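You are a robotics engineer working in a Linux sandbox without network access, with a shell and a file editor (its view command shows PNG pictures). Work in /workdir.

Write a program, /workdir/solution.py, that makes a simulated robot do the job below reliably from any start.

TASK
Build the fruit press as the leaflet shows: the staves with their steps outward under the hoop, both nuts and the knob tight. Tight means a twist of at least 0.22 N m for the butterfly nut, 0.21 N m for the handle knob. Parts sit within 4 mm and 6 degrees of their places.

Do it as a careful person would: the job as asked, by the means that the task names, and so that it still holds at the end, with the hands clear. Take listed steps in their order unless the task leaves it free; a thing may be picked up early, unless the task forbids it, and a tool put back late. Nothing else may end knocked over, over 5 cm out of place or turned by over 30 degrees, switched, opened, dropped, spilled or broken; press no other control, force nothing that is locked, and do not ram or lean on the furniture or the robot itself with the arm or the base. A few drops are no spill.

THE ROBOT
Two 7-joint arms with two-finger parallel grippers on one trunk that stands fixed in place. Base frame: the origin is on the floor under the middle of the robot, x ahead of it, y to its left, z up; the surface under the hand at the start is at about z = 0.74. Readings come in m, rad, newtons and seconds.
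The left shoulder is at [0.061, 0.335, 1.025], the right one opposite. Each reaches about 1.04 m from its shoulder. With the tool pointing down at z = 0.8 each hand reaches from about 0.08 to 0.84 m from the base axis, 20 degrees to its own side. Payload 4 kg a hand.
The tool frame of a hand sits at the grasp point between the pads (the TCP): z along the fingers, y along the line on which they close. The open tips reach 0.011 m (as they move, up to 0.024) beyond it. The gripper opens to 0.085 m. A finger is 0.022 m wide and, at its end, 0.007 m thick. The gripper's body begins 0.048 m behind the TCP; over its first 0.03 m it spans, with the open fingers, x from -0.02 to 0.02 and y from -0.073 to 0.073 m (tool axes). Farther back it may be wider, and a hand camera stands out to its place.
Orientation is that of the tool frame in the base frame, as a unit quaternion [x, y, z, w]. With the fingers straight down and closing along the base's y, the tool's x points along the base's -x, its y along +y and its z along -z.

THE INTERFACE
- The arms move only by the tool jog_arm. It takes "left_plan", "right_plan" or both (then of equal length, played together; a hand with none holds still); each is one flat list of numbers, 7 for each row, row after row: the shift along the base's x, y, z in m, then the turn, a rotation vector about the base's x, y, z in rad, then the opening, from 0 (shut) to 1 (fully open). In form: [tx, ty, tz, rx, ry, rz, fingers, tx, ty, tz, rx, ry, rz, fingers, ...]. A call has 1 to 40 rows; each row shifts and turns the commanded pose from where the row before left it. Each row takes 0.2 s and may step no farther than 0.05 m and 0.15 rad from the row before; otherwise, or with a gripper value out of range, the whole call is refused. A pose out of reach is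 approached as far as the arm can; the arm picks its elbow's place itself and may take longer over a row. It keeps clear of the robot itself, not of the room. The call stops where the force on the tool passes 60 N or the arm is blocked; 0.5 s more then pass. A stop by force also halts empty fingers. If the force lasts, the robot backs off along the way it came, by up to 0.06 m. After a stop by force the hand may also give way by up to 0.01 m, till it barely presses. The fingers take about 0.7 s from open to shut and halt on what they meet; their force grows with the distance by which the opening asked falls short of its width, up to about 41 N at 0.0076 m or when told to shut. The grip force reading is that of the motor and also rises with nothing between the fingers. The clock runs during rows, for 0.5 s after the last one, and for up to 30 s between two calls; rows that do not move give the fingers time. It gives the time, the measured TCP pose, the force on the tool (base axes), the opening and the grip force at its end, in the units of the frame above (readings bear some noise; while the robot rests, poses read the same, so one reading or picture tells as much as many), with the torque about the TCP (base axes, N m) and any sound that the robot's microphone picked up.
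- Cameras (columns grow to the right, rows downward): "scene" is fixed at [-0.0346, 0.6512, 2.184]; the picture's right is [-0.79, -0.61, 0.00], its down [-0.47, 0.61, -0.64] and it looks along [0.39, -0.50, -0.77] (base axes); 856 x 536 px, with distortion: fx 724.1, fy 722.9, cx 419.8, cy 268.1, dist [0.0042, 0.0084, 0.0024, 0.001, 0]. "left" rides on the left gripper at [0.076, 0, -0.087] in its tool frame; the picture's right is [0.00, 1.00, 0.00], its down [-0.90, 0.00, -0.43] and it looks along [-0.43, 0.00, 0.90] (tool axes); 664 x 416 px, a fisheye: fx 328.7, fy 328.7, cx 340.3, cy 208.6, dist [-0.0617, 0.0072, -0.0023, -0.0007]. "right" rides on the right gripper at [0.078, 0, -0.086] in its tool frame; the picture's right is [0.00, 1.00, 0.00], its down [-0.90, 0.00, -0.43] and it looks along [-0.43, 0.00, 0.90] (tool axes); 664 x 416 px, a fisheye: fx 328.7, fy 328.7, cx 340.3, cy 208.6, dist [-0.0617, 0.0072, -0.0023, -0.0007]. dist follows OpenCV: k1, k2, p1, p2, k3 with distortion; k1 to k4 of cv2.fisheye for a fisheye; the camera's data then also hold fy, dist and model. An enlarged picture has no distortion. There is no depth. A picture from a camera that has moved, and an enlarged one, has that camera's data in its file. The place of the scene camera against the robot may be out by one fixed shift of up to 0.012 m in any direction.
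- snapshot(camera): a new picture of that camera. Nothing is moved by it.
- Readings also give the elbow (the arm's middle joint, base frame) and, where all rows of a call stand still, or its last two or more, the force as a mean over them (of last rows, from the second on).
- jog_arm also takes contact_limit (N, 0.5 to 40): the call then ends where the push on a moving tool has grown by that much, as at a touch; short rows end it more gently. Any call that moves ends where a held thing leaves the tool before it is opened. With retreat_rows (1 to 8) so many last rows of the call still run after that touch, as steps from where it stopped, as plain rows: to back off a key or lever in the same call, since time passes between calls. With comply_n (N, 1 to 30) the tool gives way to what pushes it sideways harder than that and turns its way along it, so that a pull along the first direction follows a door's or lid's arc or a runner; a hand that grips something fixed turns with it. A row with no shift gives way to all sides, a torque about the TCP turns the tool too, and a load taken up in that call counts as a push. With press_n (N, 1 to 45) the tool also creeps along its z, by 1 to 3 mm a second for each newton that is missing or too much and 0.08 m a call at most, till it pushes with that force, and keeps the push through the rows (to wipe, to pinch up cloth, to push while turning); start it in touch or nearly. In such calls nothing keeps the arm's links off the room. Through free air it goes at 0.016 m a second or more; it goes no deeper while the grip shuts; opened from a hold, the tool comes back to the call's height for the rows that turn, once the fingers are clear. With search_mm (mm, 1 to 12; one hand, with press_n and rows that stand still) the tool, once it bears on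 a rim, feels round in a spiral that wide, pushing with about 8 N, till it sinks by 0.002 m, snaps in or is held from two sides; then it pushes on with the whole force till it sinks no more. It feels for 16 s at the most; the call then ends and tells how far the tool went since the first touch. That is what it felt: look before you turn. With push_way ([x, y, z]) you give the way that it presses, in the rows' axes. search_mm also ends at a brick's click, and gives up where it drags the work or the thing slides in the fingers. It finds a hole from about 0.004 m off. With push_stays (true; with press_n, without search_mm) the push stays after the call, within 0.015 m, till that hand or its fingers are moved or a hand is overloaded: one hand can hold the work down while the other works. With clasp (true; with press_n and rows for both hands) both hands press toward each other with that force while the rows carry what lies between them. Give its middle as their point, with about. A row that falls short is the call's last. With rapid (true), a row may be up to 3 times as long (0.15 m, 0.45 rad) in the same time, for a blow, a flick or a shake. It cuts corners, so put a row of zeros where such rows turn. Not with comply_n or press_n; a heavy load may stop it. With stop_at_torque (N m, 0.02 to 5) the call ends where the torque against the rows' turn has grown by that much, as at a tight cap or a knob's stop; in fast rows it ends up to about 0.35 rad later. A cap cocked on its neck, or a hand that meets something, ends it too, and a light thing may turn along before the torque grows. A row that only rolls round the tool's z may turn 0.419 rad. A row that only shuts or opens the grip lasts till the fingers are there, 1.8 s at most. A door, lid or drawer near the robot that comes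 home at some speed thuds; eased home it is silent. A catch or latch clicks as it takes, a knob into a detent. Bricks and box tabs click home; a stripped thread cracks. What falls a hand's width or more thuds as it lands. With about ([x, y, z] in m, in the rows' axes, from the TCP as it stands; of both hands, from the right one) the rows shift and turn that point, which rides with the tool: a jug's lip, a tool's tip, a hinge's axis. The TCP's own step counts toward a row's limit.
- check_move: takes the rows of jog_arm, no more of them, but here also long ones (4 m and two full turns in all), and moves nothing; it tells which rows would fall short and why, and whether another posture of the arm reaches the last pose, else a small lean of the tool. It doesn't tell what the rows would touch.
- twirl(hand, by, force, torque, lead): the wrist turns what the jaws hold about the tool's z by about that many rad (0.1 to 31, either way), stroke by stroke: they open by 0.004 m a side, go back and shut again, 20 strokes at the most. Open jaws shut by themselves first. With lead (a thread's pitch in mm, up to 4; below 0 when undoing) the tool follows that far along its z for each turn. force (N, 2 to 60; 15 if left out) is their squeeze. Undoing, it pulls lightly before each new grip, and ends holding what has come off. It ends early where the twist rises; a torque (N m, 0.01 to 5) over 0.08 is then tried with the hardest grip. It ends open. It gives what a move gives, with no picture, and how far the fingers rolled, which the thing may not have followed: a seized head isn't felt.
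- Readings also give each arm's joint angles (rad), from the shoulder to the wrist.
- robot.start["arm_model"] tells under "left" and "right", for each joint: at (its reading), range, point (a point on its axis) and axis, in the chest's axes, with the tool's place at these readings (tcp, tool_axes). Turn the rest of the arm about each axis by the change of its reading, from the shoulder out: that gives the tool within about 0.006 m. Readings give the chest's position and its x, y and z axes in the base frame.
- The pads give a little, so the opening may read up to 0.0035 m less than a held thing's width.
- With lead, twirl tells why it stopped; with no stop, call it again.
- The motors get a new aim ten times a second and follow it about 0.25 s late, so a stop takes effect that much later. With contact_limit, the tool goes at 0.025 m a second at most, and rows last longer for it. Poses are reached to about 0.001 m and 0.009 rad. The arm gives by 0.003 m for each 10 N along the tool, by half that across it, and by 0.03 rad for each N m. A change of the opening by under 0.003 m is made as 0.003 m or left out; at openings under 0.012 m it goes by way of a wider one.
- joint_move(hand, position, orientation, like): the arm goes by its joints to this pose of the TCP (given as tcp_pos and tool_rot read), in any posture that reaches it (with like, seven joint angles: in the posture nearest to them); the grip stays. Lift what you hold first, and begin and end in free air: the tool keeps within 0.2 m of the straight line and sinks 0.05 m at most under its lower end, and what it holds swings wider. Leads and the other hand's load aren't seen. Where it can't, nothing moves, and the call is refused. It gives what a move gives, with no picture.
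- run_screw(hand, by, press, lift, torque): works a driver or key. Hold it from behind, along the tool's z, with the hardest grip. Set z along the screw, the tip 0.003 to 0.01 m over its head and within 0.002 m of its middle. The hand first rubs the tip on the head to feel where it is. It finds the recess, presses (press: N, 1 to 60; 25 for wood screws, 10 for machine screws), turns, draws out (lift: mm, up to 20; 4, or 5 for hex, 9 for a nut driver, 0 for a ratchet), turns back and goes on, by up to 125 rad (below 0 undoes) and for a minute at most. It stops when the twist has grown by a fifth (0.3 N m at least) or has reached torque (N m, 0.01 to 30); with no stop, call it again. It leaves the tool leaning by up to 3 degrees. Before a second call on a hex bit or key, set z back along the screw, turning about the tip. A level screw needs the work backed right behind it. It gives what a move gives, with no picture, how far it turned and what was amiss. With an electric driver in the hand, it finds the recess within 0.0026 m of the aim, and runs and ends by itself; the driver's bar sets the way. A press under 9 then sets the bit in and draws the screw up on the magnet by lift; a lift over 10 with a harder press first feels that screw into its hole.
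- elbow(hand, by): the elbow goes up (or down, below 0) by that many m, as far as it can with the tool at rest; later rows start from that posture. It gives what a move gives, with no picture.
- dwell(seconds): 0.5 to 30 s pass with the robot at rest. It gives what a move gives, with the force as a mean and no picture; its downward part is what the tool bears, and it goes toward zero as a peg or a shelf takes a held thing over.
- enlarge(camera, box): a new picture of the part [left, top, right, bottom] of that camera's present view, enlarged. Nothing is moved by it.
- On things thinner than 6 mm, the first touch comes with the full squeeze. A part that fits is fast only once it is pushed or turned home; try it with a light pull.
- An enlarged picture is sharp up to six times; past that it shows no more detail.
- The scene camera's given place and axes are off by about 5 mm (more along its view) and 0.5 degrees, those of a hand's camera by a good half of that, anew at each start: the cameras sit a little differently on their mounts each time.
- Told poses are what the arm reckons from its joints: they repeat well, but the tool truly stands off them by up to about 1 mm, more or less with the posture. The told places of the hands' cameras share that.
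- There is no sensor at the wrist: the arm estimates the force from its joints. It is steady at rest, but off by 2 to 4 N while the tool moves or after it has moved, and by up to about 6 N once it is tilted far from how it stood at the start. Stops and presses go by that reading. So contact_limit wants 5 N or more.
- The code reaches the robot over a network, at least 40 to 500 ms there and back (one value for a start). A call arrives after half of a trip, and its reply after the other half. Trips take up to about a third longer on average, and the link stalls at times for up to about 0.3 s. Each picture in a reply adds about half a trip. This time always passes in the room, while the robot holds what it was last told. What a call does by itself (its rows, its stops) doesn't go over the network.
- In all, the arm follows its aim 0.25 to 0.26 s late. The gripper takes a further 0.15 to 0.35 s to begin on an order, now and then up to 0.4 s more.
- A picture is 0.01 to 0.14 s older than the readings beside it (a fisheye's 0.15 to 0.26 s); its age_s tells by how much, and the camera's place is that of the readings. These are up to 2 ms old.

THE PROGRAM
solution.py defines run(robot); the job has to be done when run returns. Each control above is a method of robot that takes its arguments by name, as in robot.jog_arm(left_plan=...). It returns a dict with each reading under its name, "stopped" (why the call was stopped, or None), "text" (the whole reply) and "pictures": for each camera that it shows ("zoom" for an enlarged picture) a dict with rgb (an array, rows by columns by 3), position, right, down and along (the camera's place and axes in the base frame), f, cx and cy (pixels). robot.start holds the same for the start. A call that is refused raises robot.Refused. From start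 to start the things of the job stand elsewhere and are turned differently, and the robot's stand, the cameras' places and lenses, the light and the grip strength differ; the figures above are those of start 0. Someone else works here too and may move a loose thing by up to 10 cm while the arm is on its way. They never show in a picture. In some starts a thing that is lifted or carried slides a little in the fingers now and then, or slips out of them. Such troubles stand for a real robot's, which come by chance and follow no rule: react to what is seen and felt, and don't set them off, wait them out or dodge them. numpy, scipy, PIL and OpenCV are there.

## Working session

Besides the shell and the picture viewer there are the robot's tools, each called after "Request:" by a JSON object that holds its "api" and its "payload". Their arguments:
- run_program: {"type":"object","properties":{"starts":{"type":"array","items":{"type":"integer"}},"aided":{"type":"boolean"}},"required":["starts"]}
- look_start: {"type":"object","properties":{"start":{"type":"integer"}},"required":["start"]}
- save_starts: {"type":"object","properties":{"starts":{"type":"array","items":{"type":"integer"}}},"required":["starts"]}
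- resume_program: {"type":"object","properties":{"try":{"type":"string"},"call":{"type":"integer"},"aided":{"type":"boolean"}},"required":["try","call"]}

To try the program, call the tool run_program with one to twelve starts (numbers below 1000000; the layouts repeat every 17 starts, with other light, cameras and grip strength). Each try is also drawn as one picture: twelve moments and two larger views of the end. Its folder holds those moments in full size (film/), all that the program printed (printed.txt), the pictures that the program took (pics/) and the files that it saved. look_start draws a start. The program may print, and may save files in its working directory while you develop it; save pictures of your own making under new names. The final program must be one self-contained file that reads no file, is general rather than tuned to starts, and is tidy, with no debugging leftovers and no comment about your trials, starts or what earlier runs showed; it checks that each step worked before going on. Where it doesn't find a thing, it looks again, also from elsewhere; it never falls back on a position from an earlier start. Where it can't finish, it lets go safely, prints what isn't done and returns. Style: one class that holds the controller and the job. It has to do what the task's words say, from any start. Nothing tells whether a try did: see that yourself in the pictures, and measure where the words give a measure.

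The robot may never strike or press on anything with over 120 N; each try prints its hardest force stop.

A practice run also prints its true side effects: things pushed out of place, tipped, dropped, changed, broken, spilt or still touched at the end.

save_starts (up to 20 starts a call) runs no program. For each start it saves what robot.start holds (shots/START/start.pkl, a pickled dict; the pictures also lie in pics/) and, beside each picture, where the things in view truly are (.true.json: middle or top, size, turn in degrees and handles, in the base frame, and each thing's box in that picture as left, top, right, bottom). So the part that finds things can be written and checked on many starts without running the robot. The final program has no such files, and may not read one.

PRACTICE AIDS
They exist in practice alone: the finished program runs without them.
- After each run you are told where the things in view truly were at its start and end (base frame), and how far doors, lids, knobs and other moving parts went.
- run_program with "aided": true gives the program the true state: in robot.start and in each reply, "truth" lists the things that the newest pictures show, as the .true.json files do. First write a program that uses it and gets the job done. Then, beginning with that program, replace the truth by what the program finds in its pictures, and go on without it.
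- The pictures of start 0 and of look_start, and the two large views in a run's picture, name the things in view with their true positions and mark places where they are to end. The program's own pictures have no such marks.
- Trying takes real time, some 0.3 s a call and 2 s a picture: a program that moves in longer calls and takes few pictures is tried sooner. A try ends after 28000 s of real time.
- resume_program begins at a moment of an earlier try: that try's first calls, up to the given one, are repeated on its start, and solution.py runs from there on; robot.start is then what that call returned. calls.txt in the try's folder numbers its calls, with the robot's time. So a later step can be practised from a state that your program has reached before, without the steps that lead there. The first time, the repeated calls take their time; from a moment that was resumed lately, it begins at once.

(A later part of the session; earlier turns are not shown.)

```bash
cd /workdir && sed -n 1,420p src/d_builder.py
```

```text
# ---------------------------------------------------------------- the controller and the job

class PressBuilder:
    """Keeps track of every thing on the table, and assembles the press with both arms.

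    A thing has a place relative to its parent: a hand, another thing, or the base frame (None).
    A setback raises RuntimeError; the step is then tried again after a new survey.
    """

    PARK = {hand: pose(0.42, 0.48 * SIDE[hand], 1.08, rz=90 * DEG * SIDE[hand]) @ DOWN for hand in HANDS}
    LOOKOUTS = ({"left": ((0.48, 0.05, 1.08), (0.6, 0.27, 1.05), (0.45, 0.47, 1.08)),
                 "right": ((0.48, -0.1, 1.08), (0.6, -0.33, 1.05), (0.45, -0.5, 1.08))},
                {"left": ((0.61, 0.1, 1.03), (0.42, 0.25, 1.06), (0.6, 0.42, 1.05)),
                 "right": ((0.61, -0.14, 1.03), (0.42, -0.3, 1.06), (0.6, -0.48, 1.05))})
    ATTEMPTS = 8
    GAP = 18 * MM
    LIFT = 18 * MM

    def __init__(self, robot):
        self.robot = robot
        self.reading, self.tool = {}, {}
        self.note(robot.start)
        self.opening = {hand: 1.0 for hand in HANDS}
        self.mount = {hand: NOMINAL_MOUNT for hand in HANDS}
        self.lens = {hand: robot.start["pictures"][hand] for hand in HANDS}
        self.table_edge = self.tabletop = None
        self.random = np.random.default_rng(0)
        self.surveys = 0
        self.unsettled = False
        self.things = {}
        for name in ("leaflet", "basin", "beam", "rack 1", "rack 2", "hoop", "handle", "nut 1", "nut 2", "knob"):
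            self.add(name)
        for k in range(10):
            self.add(f"stave {k + 1}", f"rack {k // 5 + 1}", RACK_SLOTS[k % 5])

    # ------------------------------------------------------------ what is where

    def add(self, name, parent=None, place=None):
        kind = name.split()[0]
        self.things[name] = Record(name=name, kind=kind, shape=SHAPES[kind], parent=parent, place=place,
                                   grasp=None, seat=None, fast=False, haunts=[], views=[])

    def where(self, thing):
        """The thing's pose in the base frame, or None while it is lost."""
        if thing.parent is None or thing.place is None:
            return thing.place
        parent = self.tool[thing.parent] if thing.parent in HANDS else self.where(self.things[thing.parent])
        return None if parent is None else parent @ thing.place

    def children(self, name):
        return [thing for thing in self.things.values() if thing.parent == name]

    def held(self, hand):
        return next(iter(self.children(hand)), None)

    def group(self, thing):
        return [thing] + self.children(thing.name)

    def bodies(self, things):
        return [(thing.shape, self.where(thing)) for thing in things if self.where(thing) is not None]

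    def others(self, things):
        names = [thing.name for thing in things if thing is not None]
        return [thing for thing in self.things.values() if thing.name not in names]

    def bulk(self, things):
        """Points that outline the things, in the base frame."""
        return np.vstack([np.zeros((0, 3))] + [apply(place, shape.bulk) for shape, place in self.bodies(things)])

    def lose(self, thing, why):
        """Forgets where a thing is, and reports the setback."""
        thing.haunts, thing.views = thing.haunts[:2] + [self.where(thing)], []
        thing.parent = thing.place = thing.seat = None
        raise RuntimeError(f"the {thing.name} {why}")

    def attach(self, thing, parent):
        place = self.where(thing)
        if parent is not None:
            place = inv(self.tool[parent] if parent in HANDS else self.where(self.things[parent])) @ place
        thing.parent, thing.place = parent, place

    # ------------------------------------------------------------ moving

    def note(self, reply):
        self.reading.update(reply)
        for hand in HANDS:
            if hand + "_tcp_pos" in reply:
                self.tool[hand] = pose(*reply[hand + "_tcp_pos"], *Rotation.from_quat(reply[hand + "_tool_rot"]).as_rotvec())
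        return reply

    def call(self, control, **arguments):
        try:
            return self.note(getattr(self.robot, control)(**arguments))
        except self.robot.Refused as refusal:
            raise RuntimeError(f"{control} was refused: {refusal}") from refusal

    def width(self, hand):
        return self.reading[hand + "_width"]

    def jog(self, hand, rows, **options):
        """Plays rows of shift and turn; returns why they were stopped, if they were."""
        for first in range(0, len(rows), 40):
            plan = [float(value) for row in rows[first:first + 40] for value in (*row, self.opening[hand])]
            stopped = self.call("jog_arm", **{hand + "_plan": plan}, **options)["stopped"]
            if stopped:
                return stopped
        return None

    def move(self, hand, *goals, pace=0.045, **options):
        """Goes through the goals; returns why it was stopped, if it was."""
        here, rows = self.tool[hand], []
        roll = -SIDE[hand] * self.reading[hand + "_joint angles"][6]
        for goal in goals:
            for there in glide(hand, here, goal, roll, pace):
                rows.append(np.r_[there[:3, 3] - here[:3, 3], numbers(there @ inv(here))[3:]])
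                here = there
            roll = 0.0
        return self.jog(hand, rows + [np.zeros(6)], **options)

    def go(self, hand, *goals, **options):
        """A move through free air, which has to arrive, and with what the hand holds."""
        for way in (goals, goals[-1:]):
            stopped = self.move(hand, *way, **options)
            self.check_hold(hand)
            if stopped:
                raise RuntimeError(f"the {hand} hand was stopped: {stopped}")
            miss = numbers(inv(goals[-1]) @ self.tool[hand])
            if norm(miss[:3]) < 0.008 and norm(miss[3:]) < 0.05:
                return
            if norm(miss[:3]) > 0.02 or norm(miss[3:]) > 0.1:
                break
        raise RuntimeError(f"the {hand} hand fell short")

    def set_width(self, hand, width):
        self.opening[hand] = min(1.0, width / FULL_WIDTH)
        self.jog(hand, [np.zeros(6)])

    def check_hold(self, hand):
        thing = self.held(hand)
        if thing is not None and self.width(hand) < max(0.5 * thing.grasp.width, thing.grasp.width - 0.012):
            self.lose(thing, "left the fingers")

    def cruise_height(self, hand, tool):
        """The height of the TCP at which the hand, so turned, and its load pass over everything."""
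        lowest = apply(tool, gripper_model(0.0).bulk)[:, 2].min()
        load = self.held(hand)
        if load is not None:
            lowest = min(lowest, apply(tool @ load.place, load.shape.bulk)[:, 2].min())
        top = self.bulk(self.others([load, self.things["leaflet"]]))[:, 2].max(initial=TABLE + 0.18)
        return tool[2, 3] - lowest + top + 0.015

    def travel(self, hand, goal, width=None):
        """Goes up, over everything and down to the goal, with the other hand out of the way."""
        for other in HANDS:
            if other != hand and SIDE[other] * self.tool[other][1, 3] < 0.4:
                self.park(other)
        here = self.tool[hand]
        height = max(self.cruise_height(hand, here), self.cruise_height(hand, goal))
        if width is not None:
            self.go(hand, *ascent(hand, here, height))
            self.opening[hand] = min(1.0, width / FULL_WIDTH)
            here = self.tool[hand]
        self.go(hand, *ascent(hand, here, height), *ascent(hand, goal, height)[::-1], goal)

    def park(self, hand):
        self.go(hand, *ascent(hand, self.tool[hand], self.cruise_height(hand, self.tool[hand])), self.PARK[hand])

    # ------------------------------------------------------------ seeing

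    def picture(self, hand, points=None):
        """A view from the hand's camera: the whole of it, or enlarged on these points."""
        if points is None:
            picture = self.call("snapshot", camera=hand)["pictures"][hand]
        else:
            lens = self.lens[hand]
            wide = Record(camera=self.tool[hand] @ self.mount[hand], f=lens["f"], centre=(lens["cx"], lens["cy"]),
                          fisheye=lens["dist"][:4])
            size = np.array(lens["rgb"].shape[1::-1])
            pixels = np.clip(project(wide, points), 0, size)
            side = int(np.clip(np.ptp(pixels, axis=0).max() + 30, 110, size[1]))
            corner = np.clip((pixels.min(0) + pixels.max(0) - side) / 2, 0, size - side).astype(int)
            picture = self.call("enlarge", camera=hand, box=[*corner.tolist(), *(corner + side).tolist()])["pictures"]["zoom"]
        view = make_view(picture, self.mount[hand], self.width(hand))
        self.tool[hand] = view.tool
        return view

    def calibrate(self, hand):
        """Learns how the camera sits on its mount from the open pads."""
        pads = pads_model()
        views = []
        for chosen, limits in ((pads.points, (0.007,) * 3 + (0.008,) * 3),
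                               (pads.points[pads.points[:, 1] > 0], (0.002,) * 3 + (0.01,) * 3),
                               (pads.points[pads.points[:, 1] < 0], (0.002,) * 3 + (0.01,) * 3)):
            views.append(self.picture(hand, apply(self.tool[hand], chosen)))
            for view in views:
                view.camera = self.mount[hand]
            motion, agreement = fit_edges(views, [(pads, np.eye(4))], lambda view: [], self.mount[hand], limits)
            self.mount[hand] = inv(motion) @ self.mount[hand]
        if agreement < 0.6:
            raise RuntimeError(f"the {hand} camera could not be calibrated")

    def match(self, views, things, frame, limits):
        """Fits things, as one rigid group, to the views; the rest of the scene may hide parts of them."""
        rest = self.bodies(self.others(things))
        return fit_edges(views, self.bodies(things), lambda view: rest + [(gripper_model(view.width, False), view.tool)],
                         frame, limits)

    def refit(self, views, thing, leeway):
        """Corrects the place of a loose thing, with what stands in it; returns how well the views agree."""
        leeway = min(leeway, thing.shape.radius / 2)
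        turn = leeway / thing.shape.radius
        if stands(thing.place):
            frame = thing.place = pose(*thing.place[:2, 3], TABLE, rz=heading(thing.place[:3, 0]))
            limits = (leeway, 0.05 if thing.kind == "leaflet" else leeway, 0.002, 0.004, 0.004, turn)
        else:
            frame, limits = thing.place @ pose(*thing.shape.middle), (leeway,) * 3 + (turn,) * 3
        motion, agreement = self.match(views, self.group(thing), frame, limits)
        thing.place = motion @ thing.place
        return agreement

    def refit_held(self, view, thing):
        """Corrects the place of a thing between the pads; a slide is believed only if it fits clearly better."""
        pads = view.tool @ pose(z=0.014)
        turn = 1 / max(thing.shape.radius, 0.02)
        motion, agreement = self.match([view], [thing], pads, (0.001, 0.0006, 0.001, 0.012, 0.001 * turn, 0.015))
        slid = self.match([view], [thing], pads, (0.004, 0.0006, 0.007, 0.012, 0.004 * turn, 0.015))
        if slid[1] > agreement + 0.12:
            motion, agreement = slid
        thing.place = inv(view.tool) @ motion @ self.where(thing)
        return agreement

    def standing_matches(self, views, thing):
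        """The likeliest (score, pose) of a lost thing, by its colour and outline, if it stands on the table."""
        colour, yaws = LOOKS[thing.kind]
        members = [(thing.shape, np.eye(4))]
        allowed = self.tabletop
        if thing.kind == "rack":
            members += [(child.shape, child.place) for child in self.children(thing.name)]
        if thing.kind == "leaflet":
            members = [(model([box(0, 14, -211, 211, 0, 6, "paper")]), np.eye(4))]
            allowed = allowed & (MAP_X > self.table_edge + 0.2)[:, None]
        maps = colour_maps(views, colour, self.bodies(self.things.values()))
        return [match for match in best_matches(maps, stencil(members), np.array(yaws) * DEG, allowed, 4) if match[0] > 0.2]

    def search_standing(self, views, thing):
        """Seeks a lost thing all over the table, first by its colour and outline and then by its edges."""
        best, best_place = 0.85, None
        for likeness, thing.place in self.standing_matches(views, thing):
            agreement = self.refit(views, thing, 0.013)
            if agreement > 0.35 and likeness + agreement > best:
                best, best_place = likeness + agreement, thing.place
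        thing.place = best_place

    def look_round(self, spot, radius):
        """Wide and enlarged views of a spot from three sides."""
        hand = min(HANDS, key=lambda hand: norm(spot - SHOULDER[hand]) + (self.held(hand) is not None))
        wide, close = [], []
        for turn in (-90 * DEG, 0, 90 * DEG):
            tool = pose(*spot, rz=heading(spot - SHOULDER[hand]) + turn) @ pose(0.05) @ DOWN
            self.travel(hand, drawn_in(hand, raised(tool, self.cruise_height(hand, tool) - tool[2, 3])))
            wide.append(add_maps(self.picture(hand)))
            close.append(self.picture(hand, spot + radius * grid((-1, 1), (-1, 1), (0,))))
        return wide, close

    def fallen_matches(self, views, thing, region):
        """The likeliest (score, pose) of a lost part in any attitude, within a region of the map."""
        colour, known = LOOKS[thing.kind][0], self.bodies(self.things.values())
        blobs = np.argwhere((colour_maps(views, colour, known) > 0.6) & region)
        if len(blobs) < 10:
            return []
        seeds = np.column_stack((MAP_X[blobs[:, 1]], MAP_Y[blobs[:, 2]], TABLE + np.array(LEVELS)[blobs[:, 0]]))
        evidence = [colour_evidence(view, colour, known, self.tabletop) for view in views]
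        return fit_outline(views, evidence, thing.shape, seeds, self.random)

    def search_anyhow(self, views, thing):
        """Seeks a part that may have been moved or have fallen, and looks closely at each likely spot."""
        shape = thing.shape
        likely = [place for _, place in self.standing_matches(views, thing)] + thing.haunts
        fallen = [place for _, place in self.fallen_matches(views, thing, self.tabletop)]
        leads = []
        for thing.place in likely + fallen:
            leads.append((self.refit(views, thing, 0.008), apply(thing.place, shape.middle)))
        for _ in range(2):
            thing.place = None
            if not leads:
                return
            spot = max(leads, key=lambda lead: lead[0])[1]
            leads = [lead for lead in leads if norm(lead[1] - spot) > 0.04]
            wide, close = self.look_round(spot, shape.radius + 0.02)
            region = self.tabletop & (np.hypot(MAP_X[:, None] - spot[0], MAP_Y - spot[1]) < shape.radius + 0.02)
            places = [place for place in likely if norm(apply(place, shape.middle) - spot) < 0.04]
            for _, place in self.fallen_matches(wide, thing, region):
                places += likenesses(shape, place)
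            fits = []
            for thing.place in places:
                if thing.place[2, 2] > 0 or thing.kind not in REVERSIBLE:
                    self.refit(close, thing, 0.008)
                    fits.append((self.refit(close, thing, 0.003), thing.place))
            agreement, thing.place = max(fits, key=lambda fit: fit[0], default=(0, None))
            self.debug("ANYHOW", thing.name, np.round(spot, 3), np.round(sorted(fit[0] for fit in fits)[::-1][:5], 2), thing.place is not None and np.round(numbers(thing.place), 3))
            if agreement > 0.55:
                thing.views = [] if stands(thing.place) else close[::2]
                return
        thing.place = None

    def find_tabletop(self, views):
        """Marks the cells of the map that lie on the table: beyond its edges the floor and the wall look warm."""
        warmth = colour_maps(views, "warm", [])[0]
        ahead = warmth[:140, np.abs(MAP_Y) < 0.5].mean(1)
        self.table_edge = MAP_X[3 + np.argmax(ahead[:-6] - ahead[6:])]
        beyond = MAP_Y[warmth[(MAP_X > self.table_edge) & (MAP_X < 0.85)].mean(0) > 0.3]
        left, right = beyond[beyond > 0.49].min(initial=1), beyond[beyond < -0.57].max(initial=-1)
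        self.tabletop = (MAP_X > self.table_edge + 0.004)[:, None] & (MAP_Y > right + 0.006) & (MAP_Y < left - 0.006)

    def survey(self):
        """Looks over the whole table, confirms what is known and seeks what is not."""
        views = []
        for hand in sorted(HANDS, key=lambda hand: SIDE[hand] * self.tool[hand][1, 3]):
            if self.held(hand) is None:
                self.park(hand)
                self.opening[hand] = 1.0
            for spot in self.LOOKOUTS[self.surveys % 2][hand]:
                self.travel(hand, pose(*spot, rz=90 * DEG * SIDE[hand]) @ DOWN)
                views.append(add_maps(self.picture(hand)))
        self.surveys += 1
        if self.tabletop is None:
            self.find_tabletop(views)
        loose = self.children(None)
        for thing in loose:
            if thing.place is not None and thing.kind != "leaflet" and self.refit(views, thing, 0.004) < 0.5:
                thing.haunts, thing.place = [thing.place], None
        for thing in loose:
            if thing.place is None and (self.surveys == 1 or thing.kind not in ENTRY):
                self.search_standing(views, thing)
        for thing in loose:
            if thing.place is None and thing.kind in ENTRY:
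                self.search_anyhow(views, thing)

    def observe(self, hand, thing, points=None):
        """Measures a thing, with what stands in it, and what the hand holds, in one enlarged picture."""
        load = self.held(hand)
        view = self.picture(hand, self.bulk([thing]) if points is None else points)
        root = thing if thing.parent is None else self.things[thing.parent]
        if self.refit([view] + root.views, root, 0.006) < 0.33:
            self.lose(root, "is not where it was")
        if load is not None and self.refit_held(view, load) < 0.3:
            self.check_hold(hand)
            raise RuntimeError(f"the {load.name} sits askew in the fingers")
        return view

    def check_in_rack(self, view, stave):
        """Makes sure that a stave stands in its slot of the rack, and which way its step faces."""
        agreements = []
        for _ in BOTH_ENDS:
            agreements.append(self.match([view], [stave], self.where(stave), (0.001,) * 3 + (0.01,) * 3)[1])
            stave.place = stave.place @ HALF_TURN
        if max(agreements) < 0.45:
            self.lose(stave, "is not in its rack")
        if agreements[1] > agreements[0] + 0.15:
            stave.place = stave.place @ HALF_TURN
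            raise RuntimeError(f"the {stave.name} faces the other way")

    def check_in_seat(self, hand, thing):
        """Lifts the open hand and measures that the thing sits where it should."""
        self.go(hand, drawn_in(hand, raised(self.tool[hand], 0.04)), pace=0.02)
        view = self.observe(hand, thing)
        turn = 0.006 / max(thing.shape.radius, 0.05)
        motion, agreement = self.match([view], [thing], self.where(thing), (0.002, 0.002, 0.01, turn, turn, turn))
        if agreement < 0.4:
            self.lose(thing, "is not in its seat")
        found = motion @ self.where(thing)
        off = numbers(inv(self.where(thing)) @ found)
        if norm(off[:3]) > 3.5 * MM or norm(off[3:5]) > 5 * DEG:
            thing.parent, thing.place, thing.seat = None, found, None
            raise RuntimeError(f"the {thing.name} is not home")

    def follow_on_stud(self, hand, thing):
        """Measures how far a nut or the knob has turned on its stud, and how high it stands."""
        basin = self.things["basin"]
        view = self.picture(hand, apply(self.where(thing), 2 * thing.shape.bulk))
        frame = [part for part in self.group(basin) if part is not thing]
        basin.place = self.match([view], frame, basin.place, (0.003, 0.003, 0.001, 0.002, 0.002, 0.02))[0] @ basin.place
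        expected, best = thing.place, 0.0
        for yaw in (0, 30, -30, 60, -60, 90) if thing.kind == "nut" else (0, 15):
            thing.place = expected @ pose(rz=yaw * DEG)
            motion, agreement = self.match([view], [thing], self.where(thing), (0.0005, 0.0005, 0.004, 0.01, 0.01, 0.4))
            if agreement > best:
                best, found = agreement, inv(basin.place) @ motion @ self.where(thing)
            if best > 0.75:
                break
        if best < 0.35:
            self.lose(thing, "is not on its stud")
        thing.place = pose(*thing.seat[:2, 3], found[2, 3], rz=heading(found[:3, 0]))

    # ------------------------------------------------------------ planning

    @staticmethod
    def approachable(hand, tool, width, obstacles):
        """Whether the gripper, so far open, clears the table and the obstacle points on its way down to a pose."""
        gripper = gripper_model(round(width, 3))
        if apply(tool, gripper.bulk)[:, 2].min() < TABLE + 1 * MM:
            return False
        for step in [raised(tool, height) for height in (0, 0.01, 0.02, 0.035)] + ascent(hand, tool, 0.95):
            local = apply(inv(step), obstacles)
            local = local[((local > gripper.low - 0.01) & (local < gripper.high + 0.01)).all(1)]
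            if distances(gripper, local).min(initial=1) < 2.5 * MM:
                return False
        return True

    def picks(self, thing, place, final=False):
        """Every (cost, hand, grasp) by which a thing at this place can be taken and lifted."""
        obstacles = np.vstack((self.bulk(self.others([thing])), apply(place, thing.shape.bulk)))
        found = []
        for hand, grip in itertools.product(HANDS, GRASPS[thing.kind]):
            if grip.final or not final:
                tool = place @ grip.place
                cost = grip.cost + strain(hand, tool) + strain(hand, raised(tool, self.LIFT))
                in_sight = (tool @ NOMINAL_MOUNT)[2, 2] < -0.48
                if np.isfinite(cost) and in_sight and self.approachable(hand, tool, grip.width + self.GAP, obstacles):
                    found.append((cost, hand, grip))
```

```bash
cd /workdir && sed -n 420,800p src/d_builder.py
```

```text
                    found.append((cost, hand, grip))
        return found

    def route(self, thing, picks, goals, height):
        """The easiest pick that brings a thing down from a height onto one of the goals, or None."""
        obstacles = self.bulk(self.others([thing]))
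        options = [Record(cost=cost + 2 * strain(hand, raised(goal @ grip.place, height)), hand=hand, grip=grip, index=k)
                   for cost, hand, grip in picks for k, goal in enumerate(goals)]
        for option in sorted(options, key=lambda option: option.cost):
            tool = goals[option.index] @ option.grip.place
            if (np.isfinite(option.cost + strain(option.hand, tool))
                    and self.approachable(option.hand, tool, option.grip.width + 0.012, obstacles)):
                return option
        return None

    def route_to_seat(self, thing, place, seats):
        goals = [self.things["basin"].place @ seat for seat in seats]
        return self.route(thing, self.picks(thing, place, True), goals, ENTRY[thing.kind] + 0.008)

    def free_places(self, thing, attitudes, keep_clear):
        """For one spot of the table after another, the handiest first, the poses in which a thing has room there."""
        crowd = KDTree(np.vstack((self.bulk(self.others([thing])), keep_clear))[:, :2])
        spots = grid(np.arange(self.table_edge + 0.06, 0.69, 0.03), np.arange(-0.44, 0.43, 0.03))
        stretch = np.min([norm(spots - SHOULDER[hand][:2], axis=1) for hand in HANDS], axis=0)
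        effort = norm(spots - self.where(thing)[:2, 3], axis=1) + 3 * np.maximum(np.abs(stretch - 0.52) - 0.06, 0)
        rests = [pose(*-apply(attitude, thing.shape.middle)[:2], TABLE - apply(attitude, thing.shape.points)[:, 2].min())
                 @ attitude for attitude in attitudes]
        for spot in spots[np.argsort(effort)]:
            if crowd.query(spot)[0] > (0.08 if thing.kind == "stave" else 0.035):
                places = [pose(*spot, rz=yaw) @ rest for yaw in ANY_WAY[::2] for rest in rests]
                outlines = [apply(place, thing.shape.bulk)[:, :2] for place in places]
                yield [place for place, outline in zip(places, outlines)
                       if crowd.query(outline)[0].min() > 0.035 and outline[:, 0].min() > self.table_edge + 0.02]

    def route_aside(self, thing, picks, seats=None, keep_clear=np.zeros((0, 3))):
        """A pick and a free place that bring a thing on: upright if that can be, or else lying ready to be stood up."""
        def within_tilt(picks, attitudes):
            return [pick for pick in picks if any((attitude @ pick[2].place)[2, 2] < -0.55 for attitude in attitudes)]

        def leads_on(place):
            if not stands(place):
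                return within_tilt(self.picks(thing, place), UPRIGHT)
            return self.route_to_seat(thing, place, seats) if seats else self.picks(thing, place, True)

        for attitudes in (UPRIGHT, LYING):
            fitting = within_tilt(picks, attitudes)
            for places in itertools.islice(self.free_places(thing, attitudes, keep_clear), 60 if fitting else 0):
                while option := self.route(thing, fitting, places, self.LIFT):
                    option.place = places.pop(option.index)
                    if leads_on(option.place):
                        return option
        raise RuntimeError(f"no way was found to move the {thing.name}")

    def basin_goal(self):
        """Where to draw the basin so that both arms can work on it, or None if it stands well enough."""
        basin = self.things["basin"]

        def overreach(shift):
            centre, *posts = apply(basin.place, [(x * MM, 0, 0) for x in (0, POST, -POST)])[:, :2] + shift
            reaches = [norm(centre - SHOULDER["left"][:2]) - 0.615, norm(centre - SHOULDER["right"][:2]) - 0.63,
                       *(norm(post - SHOULDER["right"][:2]) - 0.66 for post in posts)]
            return np.maximum(reaches, 0) @ (2, 1, 0.5, 0.5)

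        if overreach(0) < 0.02:
            return None
        outline = apply(basin.place, basin.shape.bulk[::5])
        tall = outline[:, 2] > TABLE + 0.06
        racks = [self.things["rack 1"], self.things["rack 2"]]
        fixed = KDTree(self.bulk(racks + [self.things["leaflet"]])[:, :2])
        staves = KDTree(self.bulk([thing for rack in racks for thing in self.group(rack)])[:, :2])
        shifts = grid(np.arange(-0.3, 0.101, 0.01), np.arange(-0.2, 0.301, 0.01))
        costs = norm(shifts, axis=1) + 5 * np.array([overreach(shift) for shift in shifts])
        best, best_cost = None, 5 * overreach(0) - 0.03
        for k in np.argsort(costs):
            if costs[k] >= best_cost:
                break
            goal, moved = pose(*shifts[k]) @ basin.place, outline[:, :2] + shifts[k]
            if (goal[0, 3] > self.table_edge + 0.114 and fixed.query(moved)[0].min() > 0.02
                    and staves.query(moved[tall])[0].min() > 0.08
                    and fixed.query(self.sweep(goal)[:, :2])[0].min() > 0.008):
                cost = costs[k] + 0.04 * len(self.in_the_way(goal))
                if cost < best_cost:
                    best, best_cost = goal, cost
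        return best

    def sweep(self, goal):
        """Points that the basin passes over on its way to a goal."""
        basin = self.things["basin"]
        outline = apply(basin.place, basin.shape.bulk[basin.shape.bulk[:, 2] < 0.026][::2])
        return np.vstack([outline + share * (goal - basin.place)[:3, 3] for share in np.linspace(0.1, 1, 10)])

    def in_the_way(self, goal):
        """The loose parts that the basin would brush on its way to a goal, or would hem in there."""
        passed = KDTree(self.sweep(goal)[:, :2])
        final = KDTree(apply(goal, SHAPES["basin"].bulk)[:, :2])
        outlines = [(thing, self.bulk([thing])[:, :2]) for thing in self.children(None)
                    if thing.kind in ENTRY and thing.place is not None]
        return [thing for thing, outline in outlines
                if passed.query(outline)[0].min() < 0.012 or final.query(outline)[0].min() < 0.025]

    # ------------------------------------------------------------ handling

    def take(self, hand, thing, grip):
        """Comes down on a thing, measuring it on the way, and shuts the fingers on it."""
        width = grip.width + self.GAP
        target = self.where(thing) @ grip.place
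        self.travel(hand, ascent(hand, target, self.cruise_height(hand, target))[-1], width)
        view = self.observe(hand, thing)
        if thing.parent is not None:
            self.check_in_rack(view, thing)
        for height in [0.035] if target[2, 3] > 0.83 else [0.1, 0.035]:
            self.go(hand, drawn_in(hand, raised(self.where(thing) @ grip.place, height)), pace=0.03)
            self.observe(hand, thing)
        target = self.where(thing) @ grip.place
        self.go(hand, drawn_in(hand, raised(target, 0.025)), target, contact_limit=12)
        self.set_width(hand, 0)
        if abs(self.width(hand) - grip.width + 1.5 * MM) > 3.5 * MM:
            self.set_width(hand, width)
            raise RuntimeError(f"the fingers missed the {thing.name}")
        x, _, z, _, turn, _ = numbers(inv(self.tool[hand]) @ target)
        thing.haunts, thing.views = [self.where(thing)], []
        thing.parent, thing.place, thing.grasp = hand, pose(x, 0, z, ry=turn) @ inv(grip.place), grip

    def pick_up(self, hand, thing, grip):
        self.take(hand, thing, grip)
        self.go(hand, raised(self.tool[hand], self.LIFT), pace=0.02)

    def release(self, hand, parent):
        thing = self.held(hand)
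        self.attach(thing, parent)
        self.set_width(hand, thing.grasp.width + 0.012)

    def lower(self, hand, distance, force):
        """Goes straight down, by this distance at most, till the tool meets that force."""
        self.move(hand, raised(self.tool[hand], -distance), pace=0.004, contact_limit=force)
        self.check_hold(hand)

    def set_down(self, hand, thing, place):
        """Stands the held thing on the table and looks that it has stayed there."""
        self.travel(hand, raised(place, 0.03) @ inv(thing.place))
        self.refit_held(self.picture(hand, self.bulk([thing])), thing)
        self.go(hand, raised(place, 0.012) @ inv(thing.place), contact_limit=12)
        self.lower(hand, 0.024, 6)
        self.release(hand, None)
        thing.place = pose(*(thing.place - place)[:2, 3]) @ place
        self.go(hand, drawn_in(hand, raised(self.tool[hand], 0.04)), pace=0.02)
        self.observe(hand, thing)

    def set_aside(self, thing, **needs):
        option = self.route_aside(thing, self.picks(thing, self.where(thing)), **needs)
        self.pick_up(option.hand, thing, option.grip)
        self.set_down(option.hand, thing, option.place)

    def draw_basin(self, goal):
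        """Clears the way and slides the basin along the table, held by the side that leads."""
        basin = self.things["basin"]
        for thing in self.in_the_way(goal):
            self.set_aside(thing, keep_clear=self.sweep(goal))
        way = unit((goal - basin.place)[:3, 3])
        picks = [(cost - 6 * unit(basin.place[:3, :3] @ (grip.place[:3, 3] * (1, 1, 0))) @ way, hand, grip)
                 for cost, hand, grip in self.picks(basin, basin.place)]
        option = self.route(basin, picks, [goal], self.LIFT)
        if option is None:
            raise RuntimeError("no way was found to move the basin")
        hand = option.hand
        self.take(hand, basin, option.grip)
        target = pose(*(goal - self.where(basin))[:2, 3]) @ self.tool[hand]
        try:
            if not self.move(hand, target, pace=0.012):
                self.jog(hand, [np.r_[(self.tool[hand] - target)[:3, 3], 0, 0, 0]])
        finally:
            if basin.parent == hand:
                self.release(hand, None)
        self.go(hand, *ascent(hand, self.tool[hand], self.cruise_height(hand, self.tool[hand])))
        self.refit([self.picture(hand)], basin, 0.03)
        self.observe(hand, basin)

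    def align(self, hand, thing, seat):
        """Brings the held thing to just above its entry, by pictures that show it together with its seat."""
        basin = self.things["basin"]

        def above(height):
            return raised(basin.place @ seat, ENTRY[thing.kind] + height) @ inv(thing.place)

        def error():
            return numbers(inv(above(0.003) @ thing.place) @ self.where(thing))

        def look():
            near = self.bulk(self.group(basin))
            near = near[norm(near - (basin.place @ seat)[:3, 3], axis=1) < thing.shape.radius + 0.02]
            self.observe(hand, basin, np.vstack((self.bulk([thing]), near)))

        if norm(error()[:3]) > 0.02:
            self.travel(hand, ascent(hand, above(0.03), self.cruise_height(hand, above(0)))[-1])
            look()
            self.go(hand, *ascent(hand, above(0.012), self.tool[hand][2, 3])[::-1], above(0.012), pace=0.03)
        for _ in range(3):
            look()
            off = error()
            self.debug("align", np.round(off * 1000, 1))
            self.go(hand, above(0.003))
            if norm(off[:2]) < 1.5 * MM and norm(off[3:]) * thing.shape.radius < 1.5 * MM:
                break
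        for _ in range(2):
            off = (above(0.003) @ thing.place - self.where(thing))[:2, 3]
            if norm(off) > 0.5 * MM:
                self.go(hand, pose(*0.8 * off) @ self.tool[hand])

    def gap(self, thing, seat):
        """How far a thing stands above its seat."""
        return self.where(thing)[2, 3] - (self.things["basin"].place @ seat)[2, 3]

    def insert(self, hand, thing, seat):
        """Sets the held thing into its seat, or onto the start of its thread; feels for the way in if need be."""
        engaged, force = (THREAD_LENGTH + 0.0025, 8) if thing.kind in THREADED else (0.006, 14)
        thing.haunts.append(raised(self.things["basin"].place @ seat, THREAD_LENGTH * (thing.kind in THREADED)))
        for _ in range(3):
            self.align(hand, thing, seat)
            self.lower(hand, self.gap(thing, seat) + 0.006, force)
            self.debug("gap", thing.name, round(self.gap(thing, seat) * 1000, 1))
            if self.gap(thing, seat) > engaged:
                self.jog(hand, [np.zeros(6)] * 3, press_n=force, search_mm=5, push_way=[0, 0, -1])
                self.check_hold(hand)
                self.debug("gap", thing.name, round(self.gap(thing, seat) * 1000, 1))
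            if self.gap(thing, seat) < engaged:
                self.release(hand, "basin")
                thing.seat = seat
                thing.place = raised(seat, THREAD_LENGTH if thing.kind in THREADED else 0)
                return
            self.go(hand, raised(self.tool[hand], ENTRY[thing.kind] + 0.012 - self.gap(thing, seat)))
        raise RuntimeError(f"the {thing.name} did not go in")

    def regrip(self, hand, thing, grips):
        """Winds the open hand back round a nut or the knob on its stud, and shuts it there."""
        grip = min(grips, key=lambda grip: abs(roll_of(hand, self.where(thing) @ grip.place) - 1.0))
        target = self.where(thing) @ grip.place
        target = pose(*target[:3, 3], rz=heading(target[:3, 0])) @ DOWN
        self.go(hand, raised(target, max(0.0, self.tool[hand][2, 3] - target[2, 3])), target)
        self.set_width(hand, 0)
        return grip

    def tighten(self, hand, thing):
        """Turns a nut or the knob down its stud, till the twist has twice risen to the torque at its seat."""
        basin, stops = self.things["basin"], 0
        wide = 2 * thing.shape.high[0] + self.GAP
        for _ in range(16):
            self.set_width(hand, wide)
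            self.follow_on_stud(hand, thing)
            gap = self.gap(thing, thing.seat)
            self.debug("stud gap", round(gap * 1000, 1), stops, "yaw", round(heading(thing.place[:3, 0]), 3))
            if stops >= 2 and gap < 2 * MM:
                return
            by_hub = thing.kind == "nut" and gap < 3 * PITCH
            grip = self.regrip(hand, thing, HUB_GRASPS if by_hub else [grip for grip in GRASPS[thing.kind] if grip.final])
            try:
                stopped = self.call("twirl", hand=hand, by=3.1 if by_hub else 4 * np.pi, force=15, torque=TWIST,
                                    lead=PITCH / MM)["stopped"]
            finally:
                self.opening[hand] = wide / FULL_WIDTH
            stops = stops + 1 if stopped and "torque" in stopped else 0
            turned = inv(basin.place) @ self.tool[hand] @ inv(grip.place)
            thing.place = pose(*thing.seat[:2, 3], max(turned[2, 3], thing.seat[2, 3]), rz=heading(turned[:3, 0]))
        raise RuntimeError(f"the {thing.name} did not come tight")

    # ------------------------------------------------------------ the job

    def open_seats(self, seats):
        taken = [thing.seat[:3, 3] for thing in self.children("basin") if thing.fast]
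        return [seat for seat in seats if all(norm(seat[:3, 3] - place) > 0.005 for place in taken)]

    def prepare(self):
        for hand in sorted(HANDS, key=lambda hand: SIDE[hand] * self.tool[hand][1, 3]):
            self.park(hand)
        for hand in HANDS:
            self.calibrate(hand)
        self.survey()
        missing = [thing.name for thing in self.things.values() if self.where(thing) is None]
        if missing and self.surveys < 3:
            raise RuntimeError(f"not found: {', '.join(missing)}")
        return True

    def place_basin(self):
        """One move that brings the basin nearer; tells whether none was needed."""
        if self.things["basin"].place is None:
            raise RuntimeError("the basin was not found")
        goal = self.basin_goal()
        if goal is not None:
            self.draw_basin(goal)
        return goal is None

    def advance(self, kind, seats):
        """One move toward having another part of this kind in one of the seats; tells whether it now is."""
        if not self.place_basin():
            return False
        parts = [thing for thing in self.things.values()
                 if thing.kind == kind and not thing.fast and self.where(thing) is not None]
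        if not parts:
            raise RuntimeError(f"no {kind} was found")
        thing = next((thing for thing in parts if thing.seat is not None), None)
        if thing is None:
            routes = [(self.route_to_seat(thing, self.where(thing), seats), thing) for thing in parts]
            option, thing = max(routes, key=lambda route: route[0].cost if route[0] else -1)
            if option is None:
                self.set_aside(max(parts, key=lambda thing: len(self.picks(thing, self.where(thing)))), seats=seats)
                return False
            hand = option.hand
            self.debug("FIT", thing.name, hand, round(option.cost, 2))
            self.pick_up(hand, thing, option.grip)
            self.insert(hand, thing, seats[option.index])
        else:
            hand = self.return_to(thing)
        if kind in THREADED:
            self.tighten(hand, thing)
        self.check_in_seat(hand, thing)
        thing.fast = True
        return True

    def return_to(self, thing):
        """Brings the hand that suits it back round a part that is in its seat; returns that hand."""
        option = self.route(thing, self.picks(thing, self.where(thing), True), [self.where(thing)], 0)
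        if option is None:
            raise RuntimeError(f"the {thing.name} is out of reach")
        target = self.where(thing) @ option.grip.place
        self.travel(option.hand, raised(target, 0.03), option.grip.width + self.GAP)
        self.go(option.hand, target, contact_limit=12)
        return option.hand

    def recover(self):
        """Looks over the table anew and sets down what a hand still holds."""
        for hand in HANDS:
            if self.held(hand) is None:
                self.jog(hand, [np.zeros(6)])
        self.survey()
        for hand in HANDS:
            if thing := self.held(hand):
                self.set_down(hand, thing, self.route_aside(thing, [(0, hand, thing.grasp)]).place)
        self.unsettled = False

    def persist(self, action, *arguments):
        """Repeats an action till it reports success, and recovers from its setbacks; tells whether it did."""
        for _ in range(self.ATTEMPTS):
            try:
                if self.unsettled:
                    self.recover()
                if action(*arguments):
                    return True
            except RuntimeError as setback:
                self.debug("SETBACK", setback)
                print(f"Setback: {setback}.")
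                self.unsettled = self.surveys > 0
        return False

    def withdraw(self):
        """Lets go of anything still held, as low as it will go, and takes both hands away."""
        for hand in sorted(HANDS, key=lambda hand: SIDE[hand] * self.tool[hand][1, 3]):
            if self.held(hand) is not None:
                self.lower(hand, self.tool[hand][2, 3] - TABLE, 6)
                self.release(hand, None)
            self.park(hand)
        return True

    def run(self):
        steps = list(STEPS)
        if self.persist(self.prepare) and self.persist(self.place_basin):
            while steps:
                _, kind, seats = steps[0]
                if not self.open_seats(seats):
                    steps.pop(0)
                elif not self.persist(self.advance, kind, self.open_seats(seats)):
                    break
        self.unsettled = False
        self.persist(self.withdraw)
        print(f"Not done: {', '.join(title for title, _, _ in steps)}." if steps else "The press is built.")


def run(robot):
    PressBuilder(robot).run()
```

```bash
cd /workdir && cat dev/debug.py dev/skip.py dev/drop.py dev/sim.py dev/rep.sh
```

```text
# ======================================================================== dev only
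import pickle, traceback, time as _time
_Base = PressBuilder
def _log(*a):
    with open("log.txt", "a") as f: print(*a, file=f)
class PressBuilder(_Base):
    n = 0; calls = 0; SAVE = True
    def debug(self, *a): _log("   ", *a)
    def call(self, control, **k):
        t0 = _time.time(); r = _Base.call(self, control, **k); self.calls += 1; self.spent = getattr(self, 'spent', {}); self.spent[control] = round(self.spent.get(control, 0) + _time.time() - t0, 1)
        if control not in ("enlarge", "snapshot"):
            h = k.get("hand") or ("left" if "left_plan" in k else "right")
            o = {a: b for a, b in k.items() if not a.endswith("_plan") and a != "hand"}
            _log(f"#{self.calls} t{r['time']:.0f} {control[:5]} {h[0]} n{len(k.get(h + '_plan', [])) // 7}", o or "", r[h + "_tcp_pos"], "F", r[h + "_contact_force"], "w", r[h + "_width"], "q7", r[h + "_joint angles"][6], "el", round(r[h + "_elbow"][2], 2), ("STOP " + r["stopped"].replace("the force on the tool changed by as much as", "limit")[8:90]) if r["stopped"] else "")
            if control != "jog_arm" or "search_mm" in k: _log("      TEXT", " | ".join(l for l in r["text"].split("\n") if not l.startswith(("left_", "right_", "chest", "time"))))
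        else: self._pic = list(r["pictures"].values())[-1] if control == "snapshot" else r["pictures"]["zoom"]
        self.last = r
        try:
            st = {a: b for a, b in self.__dict__.items() if a in ("opening", "mount", "table_edge", "surveys")}; st["tabletop"] = None
            st["things"] = {n: {a: b for a, b in t.__dict__.items() if a not in ("shape", "views")} for n, t in self.things.items()}
            self.states = getattr(self, "states", {}); self.states[self.calls] = pickle.dumps(st)
        except Exception as e: _log("state", e)
        return r
    def picture(self, hand, points=None):
        v = _Base.picture(self, hand, points); self.n += 1; v.n = self.n; v.rgb = self._pic["rgb"]; v.im = None
        d = {a: b for a, b in self._pic.items() if a != "rgb"}; d.update(width=v.width, mount=self.mount[hand], hand=hand, call=self.calls, things={n: (t.parent, t.place, self.where(t)) for n, t in self.things.items()})
        pickle.dump(d, open(f"v{v.n:03d}.pkl", "wb")); cv2.imwrite(f"v{v.n:03d}.jpg", v.rgb[:, :, ::-1], [1, 95])
        return v
    def match(self, views, things, frame, limits, *a, **k):
        m, ag = _Base.match(self, views, things, frame, limits, *a, **k)
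        if views[0].fisheye is None and not getattr(self, "quiet", 0):
            for v in views[:1]:
                if v.im is None: v.im = np.ascontiguousarray(v.rgb[:, :, ::-1])
                pts = visible_edges(v, [(s, m @ p) for s, p in self.bodies(things)], self.bodies(self.others(things)) + [(gripper_model(v.width, False), v.tool)])[0]
                for u in project(v, pts): cv2.circle(v.im, tuple(np.round(u * 16).astype(int)), 12, (255, 255, 0) if things[0].parent else (0, 255, 0), -1, cv2.LINE_AA, 4)
                cv2.imwrite(f"o{v.n:03d}.jpg", v.im, [1, 88])
            _log(f"    v{v.n} fit {things[0].name}+{len(things) - 1} ag {ag:.2f} n {len(pts)} d", np.round(numbers(inv(frame) @ m @ frame) * 1000, 1))
        return m, ag
    def survey(self, *a, **k):
        _Base.survey(self, *a, **k)
        _log("SURVEY edge", round(self.table_edge, 3), {t.name: None if t.place is None else np.round(numbers(t.place), 3)[[0, 1, 5]].tolist() for t in self.children(None)})
    def search_anyhow(self, views, thing):
        self.quiet = 1; t0 = _time.time(); _log("SEARCH", thing.name, "views", views[0].n, views[-1].n)
        try: _Base.search_anyhow(self, views, thing)
        finally: self.quiet = 0; _log("  took", round(_time.time() - t0))
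    def restore(self, path, call):
        st = pickle.loads(pickle.load(open(path, "rb"))[call]); th = st.pop("things"); self.__dict__.update(st)
        for n, d in th.items(): self.things[n].__dict__.update(d)
def run(robot):
    np.set_printoptions(suppress=True, linewidth=200)
    for h in HANDS:
        if h not in robot.start['pictures']: robot.start['pictures'][h] = robot.snapshot(camera=h)['pictures'][h]
    b = PressBuilder(robot); t0 = _time.time()
    try: MAIN(b)
    except Exception: _log(traceback.format_exc()); print(traceback.format_exc()[-100:])
    _log("real", round(_time.time() - t0), getattr(b, "spent", "")); pickle.dump(getattr(b, "states", {}), open("states.pkl", "wb"))
def MAIN(b): b.run()
def MAIN(b):
    b.tighten = lambda hand, thing: None
    b.run()
def MAIN(b):
    """drops chosen parts on purpose during the carry; builds only part of the press"""
    rnd = np.random.default_rng(int(abs(b.reading["left_joint angles"][0] * 1e3 + b.robot.start["pictures"]["left"]["rgb"].sum()) % 1e6))
    b.tighten = lambda hand, thing: None
    orig = b.insert; count = [0]
    def insert(hand, thing, seat):
        count[0] += 1
        if count[0] in DROPS:
            basin = b.things["basin"]; goal = raised(basin.place @ seat, ENTRY[thing.kind] + 0.03) @ inv(thing.place)
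            here = b.tool[hand]; h = b.cruise_height(hand, here); u = rnd.random()
            if u < 0.4: b.go(hand, drawn_in(hand, raised(here, rnd.uniform(0.0, 0.06))))
            else:
                up = ascent(hand, here, h)[-1]; f = rnd.uniform(0.1, 0.85)
                b.go(hand, up, drawn_in(hand, pose(*f * (goal - up)[:2, 3]) @ up))
            _log("DROP", thing.name, round(u, 2), np.round(b.where(thing)[:3, 3], 3))
            b.set_width(hand, thing.grasp.width + 0.004); b.set_width(hand, 0); b.check_hold(hand)
        orig(hand, thing, seat)
    b.insert = insert
    b.run()
DROPS = (1, 3, 5, 7)
STEPS = STEPS[:1]
from off import *
exec(open('/workdir/src/d_builder.py').read())
class Fake:
    class Refused(Exception): pass
    start=pickle.load(open('/workdir/shots/0/start.pkl','rb'))
class Dry(PressBuilder):
    out=''
    def debug(s,*a): pass
    def take(s,hand,thing,grip): s.tool[hand]=s.where(thing)@grip.place; thing.parent,thing.place,thing.grasp=hand,inv(grip.place),grip
    def go(s,hand,*g,**k): s.tool[hand]=g[-1]
    def set_width(s,*a): pass
    def observe(s,*a): pass
    def refit(s,*a): pass
    def picture(s,*a): pass
    def tighten(s,*a): pass
    def check_in_seat(s,*a): pass
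    def survey(s): pass
    def prepare(s): s.surveys=1; return True
    def jog(s,*a,**k): pass
    def withdraw(s): return True
    def set_down(s,hand,t,place): s.out+=f' [{t.name} {hand[0]} ->{np.round(place[:2,3],2)}]'; t.parent,t.place=None,place
    def draw_basin(s,goal):
        p=s.things['basin'].place; PressBuilder.draw_basin(s,goal); s.out+=f' <drag {np.round((goal-p)[:2,3],2)} L{norm(goal[:2,3]-SHOULDER["left"][:2]):.3f} R{norm(goal[:2,3]-SHOULDER["right"][:2]):.3f}>'
    def insert(s,hand,t,seat):
        s.out+=f' {t.kind[0]}{hand[0].upper()}{round(np.arccos(-t.grasp.place[2,2])/DEG) or ""}'; t.parent,t.place,t.seat='basin',seat,seat
def world(s,cls=Dry):
    b=cls(Fake()); T=truth(s); st=[]; k=0
    for t in T:
        y=t['yaw']*DEG; P=pose(*t['centre'][:2],TABLE,rz=y); n=t['name'].split()[-1]
        if n=='basin': b.things[n].place=P@pose(y=.0155)
        elif n=='stave': st.append(P)
        elif n=='nut': k+=1; b.things[f'nut {k}'].place=P
        else: b.things[n].place=P
    for r in (1,2):
        mids=[P for P in st if sum(norm(Q[:3,3]-P[:3,3])<.075 and abs((inv(P)@Q)[1,3])<.006 for Q in st)==5]
        b.things[f'rack {r}'].place=mids[r-1]
    b.things['knob'].place=pose(.5,-.52,TABLE); b.things['leaflet'].place=pose(.86,0,TABLE)
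    b.tabletop=None; b.table_edge=min(b.bulk(b.things.values())[:,0].min()-.02, EDGE.get(s,1))
    return b
EDGE={}
if __name__=='__main__':
  for s in map(int,sys.argv[1:]) if sys.argv[1:] else range(17):
    b=world(s); t0=time.time(); b.run()
    print(s,f'edge {b.table_edge:.2f}',b.out,round(time.time()-t0,1),flush=True)
#!/bin/bash
# compact report of runs
for d in /workdir/runs/$1_*; do echo "== $d $(tail -1 $d/log.txt)"; grep -E "SETBACK|Traceback|Error|TEXT|STOP" $d/log.txt | grep -v "limit was asked" | grep -v "fingers rolled: [0-9.]* | strokes: [0-9]*$" | cut -c1-200 | head -${2:-20}; grep -E "^    gap" $d/log.txt | awk '{printf "%s%s ", substr($2,1,1), $NF} END {print ""}'
python3 - $d <<'PY'
import sys,re,collections
m=collections.defaultdict(list)
for l in open(sys.argv[1]+'/log.txt'):
    x=re.match(r'    v(\d+) fit (\w+)[ \d]*\+(\d+) ag ([\d.]+)',l)
    if x: m[x[2]].append((float(x[4]),int(x[1])))
print(' '.join(f"{k}:{sorted(v)[0][0]}(v{sorted(v)[0][1]})/{sorted(v)[len(v)//2][0]}" for k,v in m.items()))
PY
done
```

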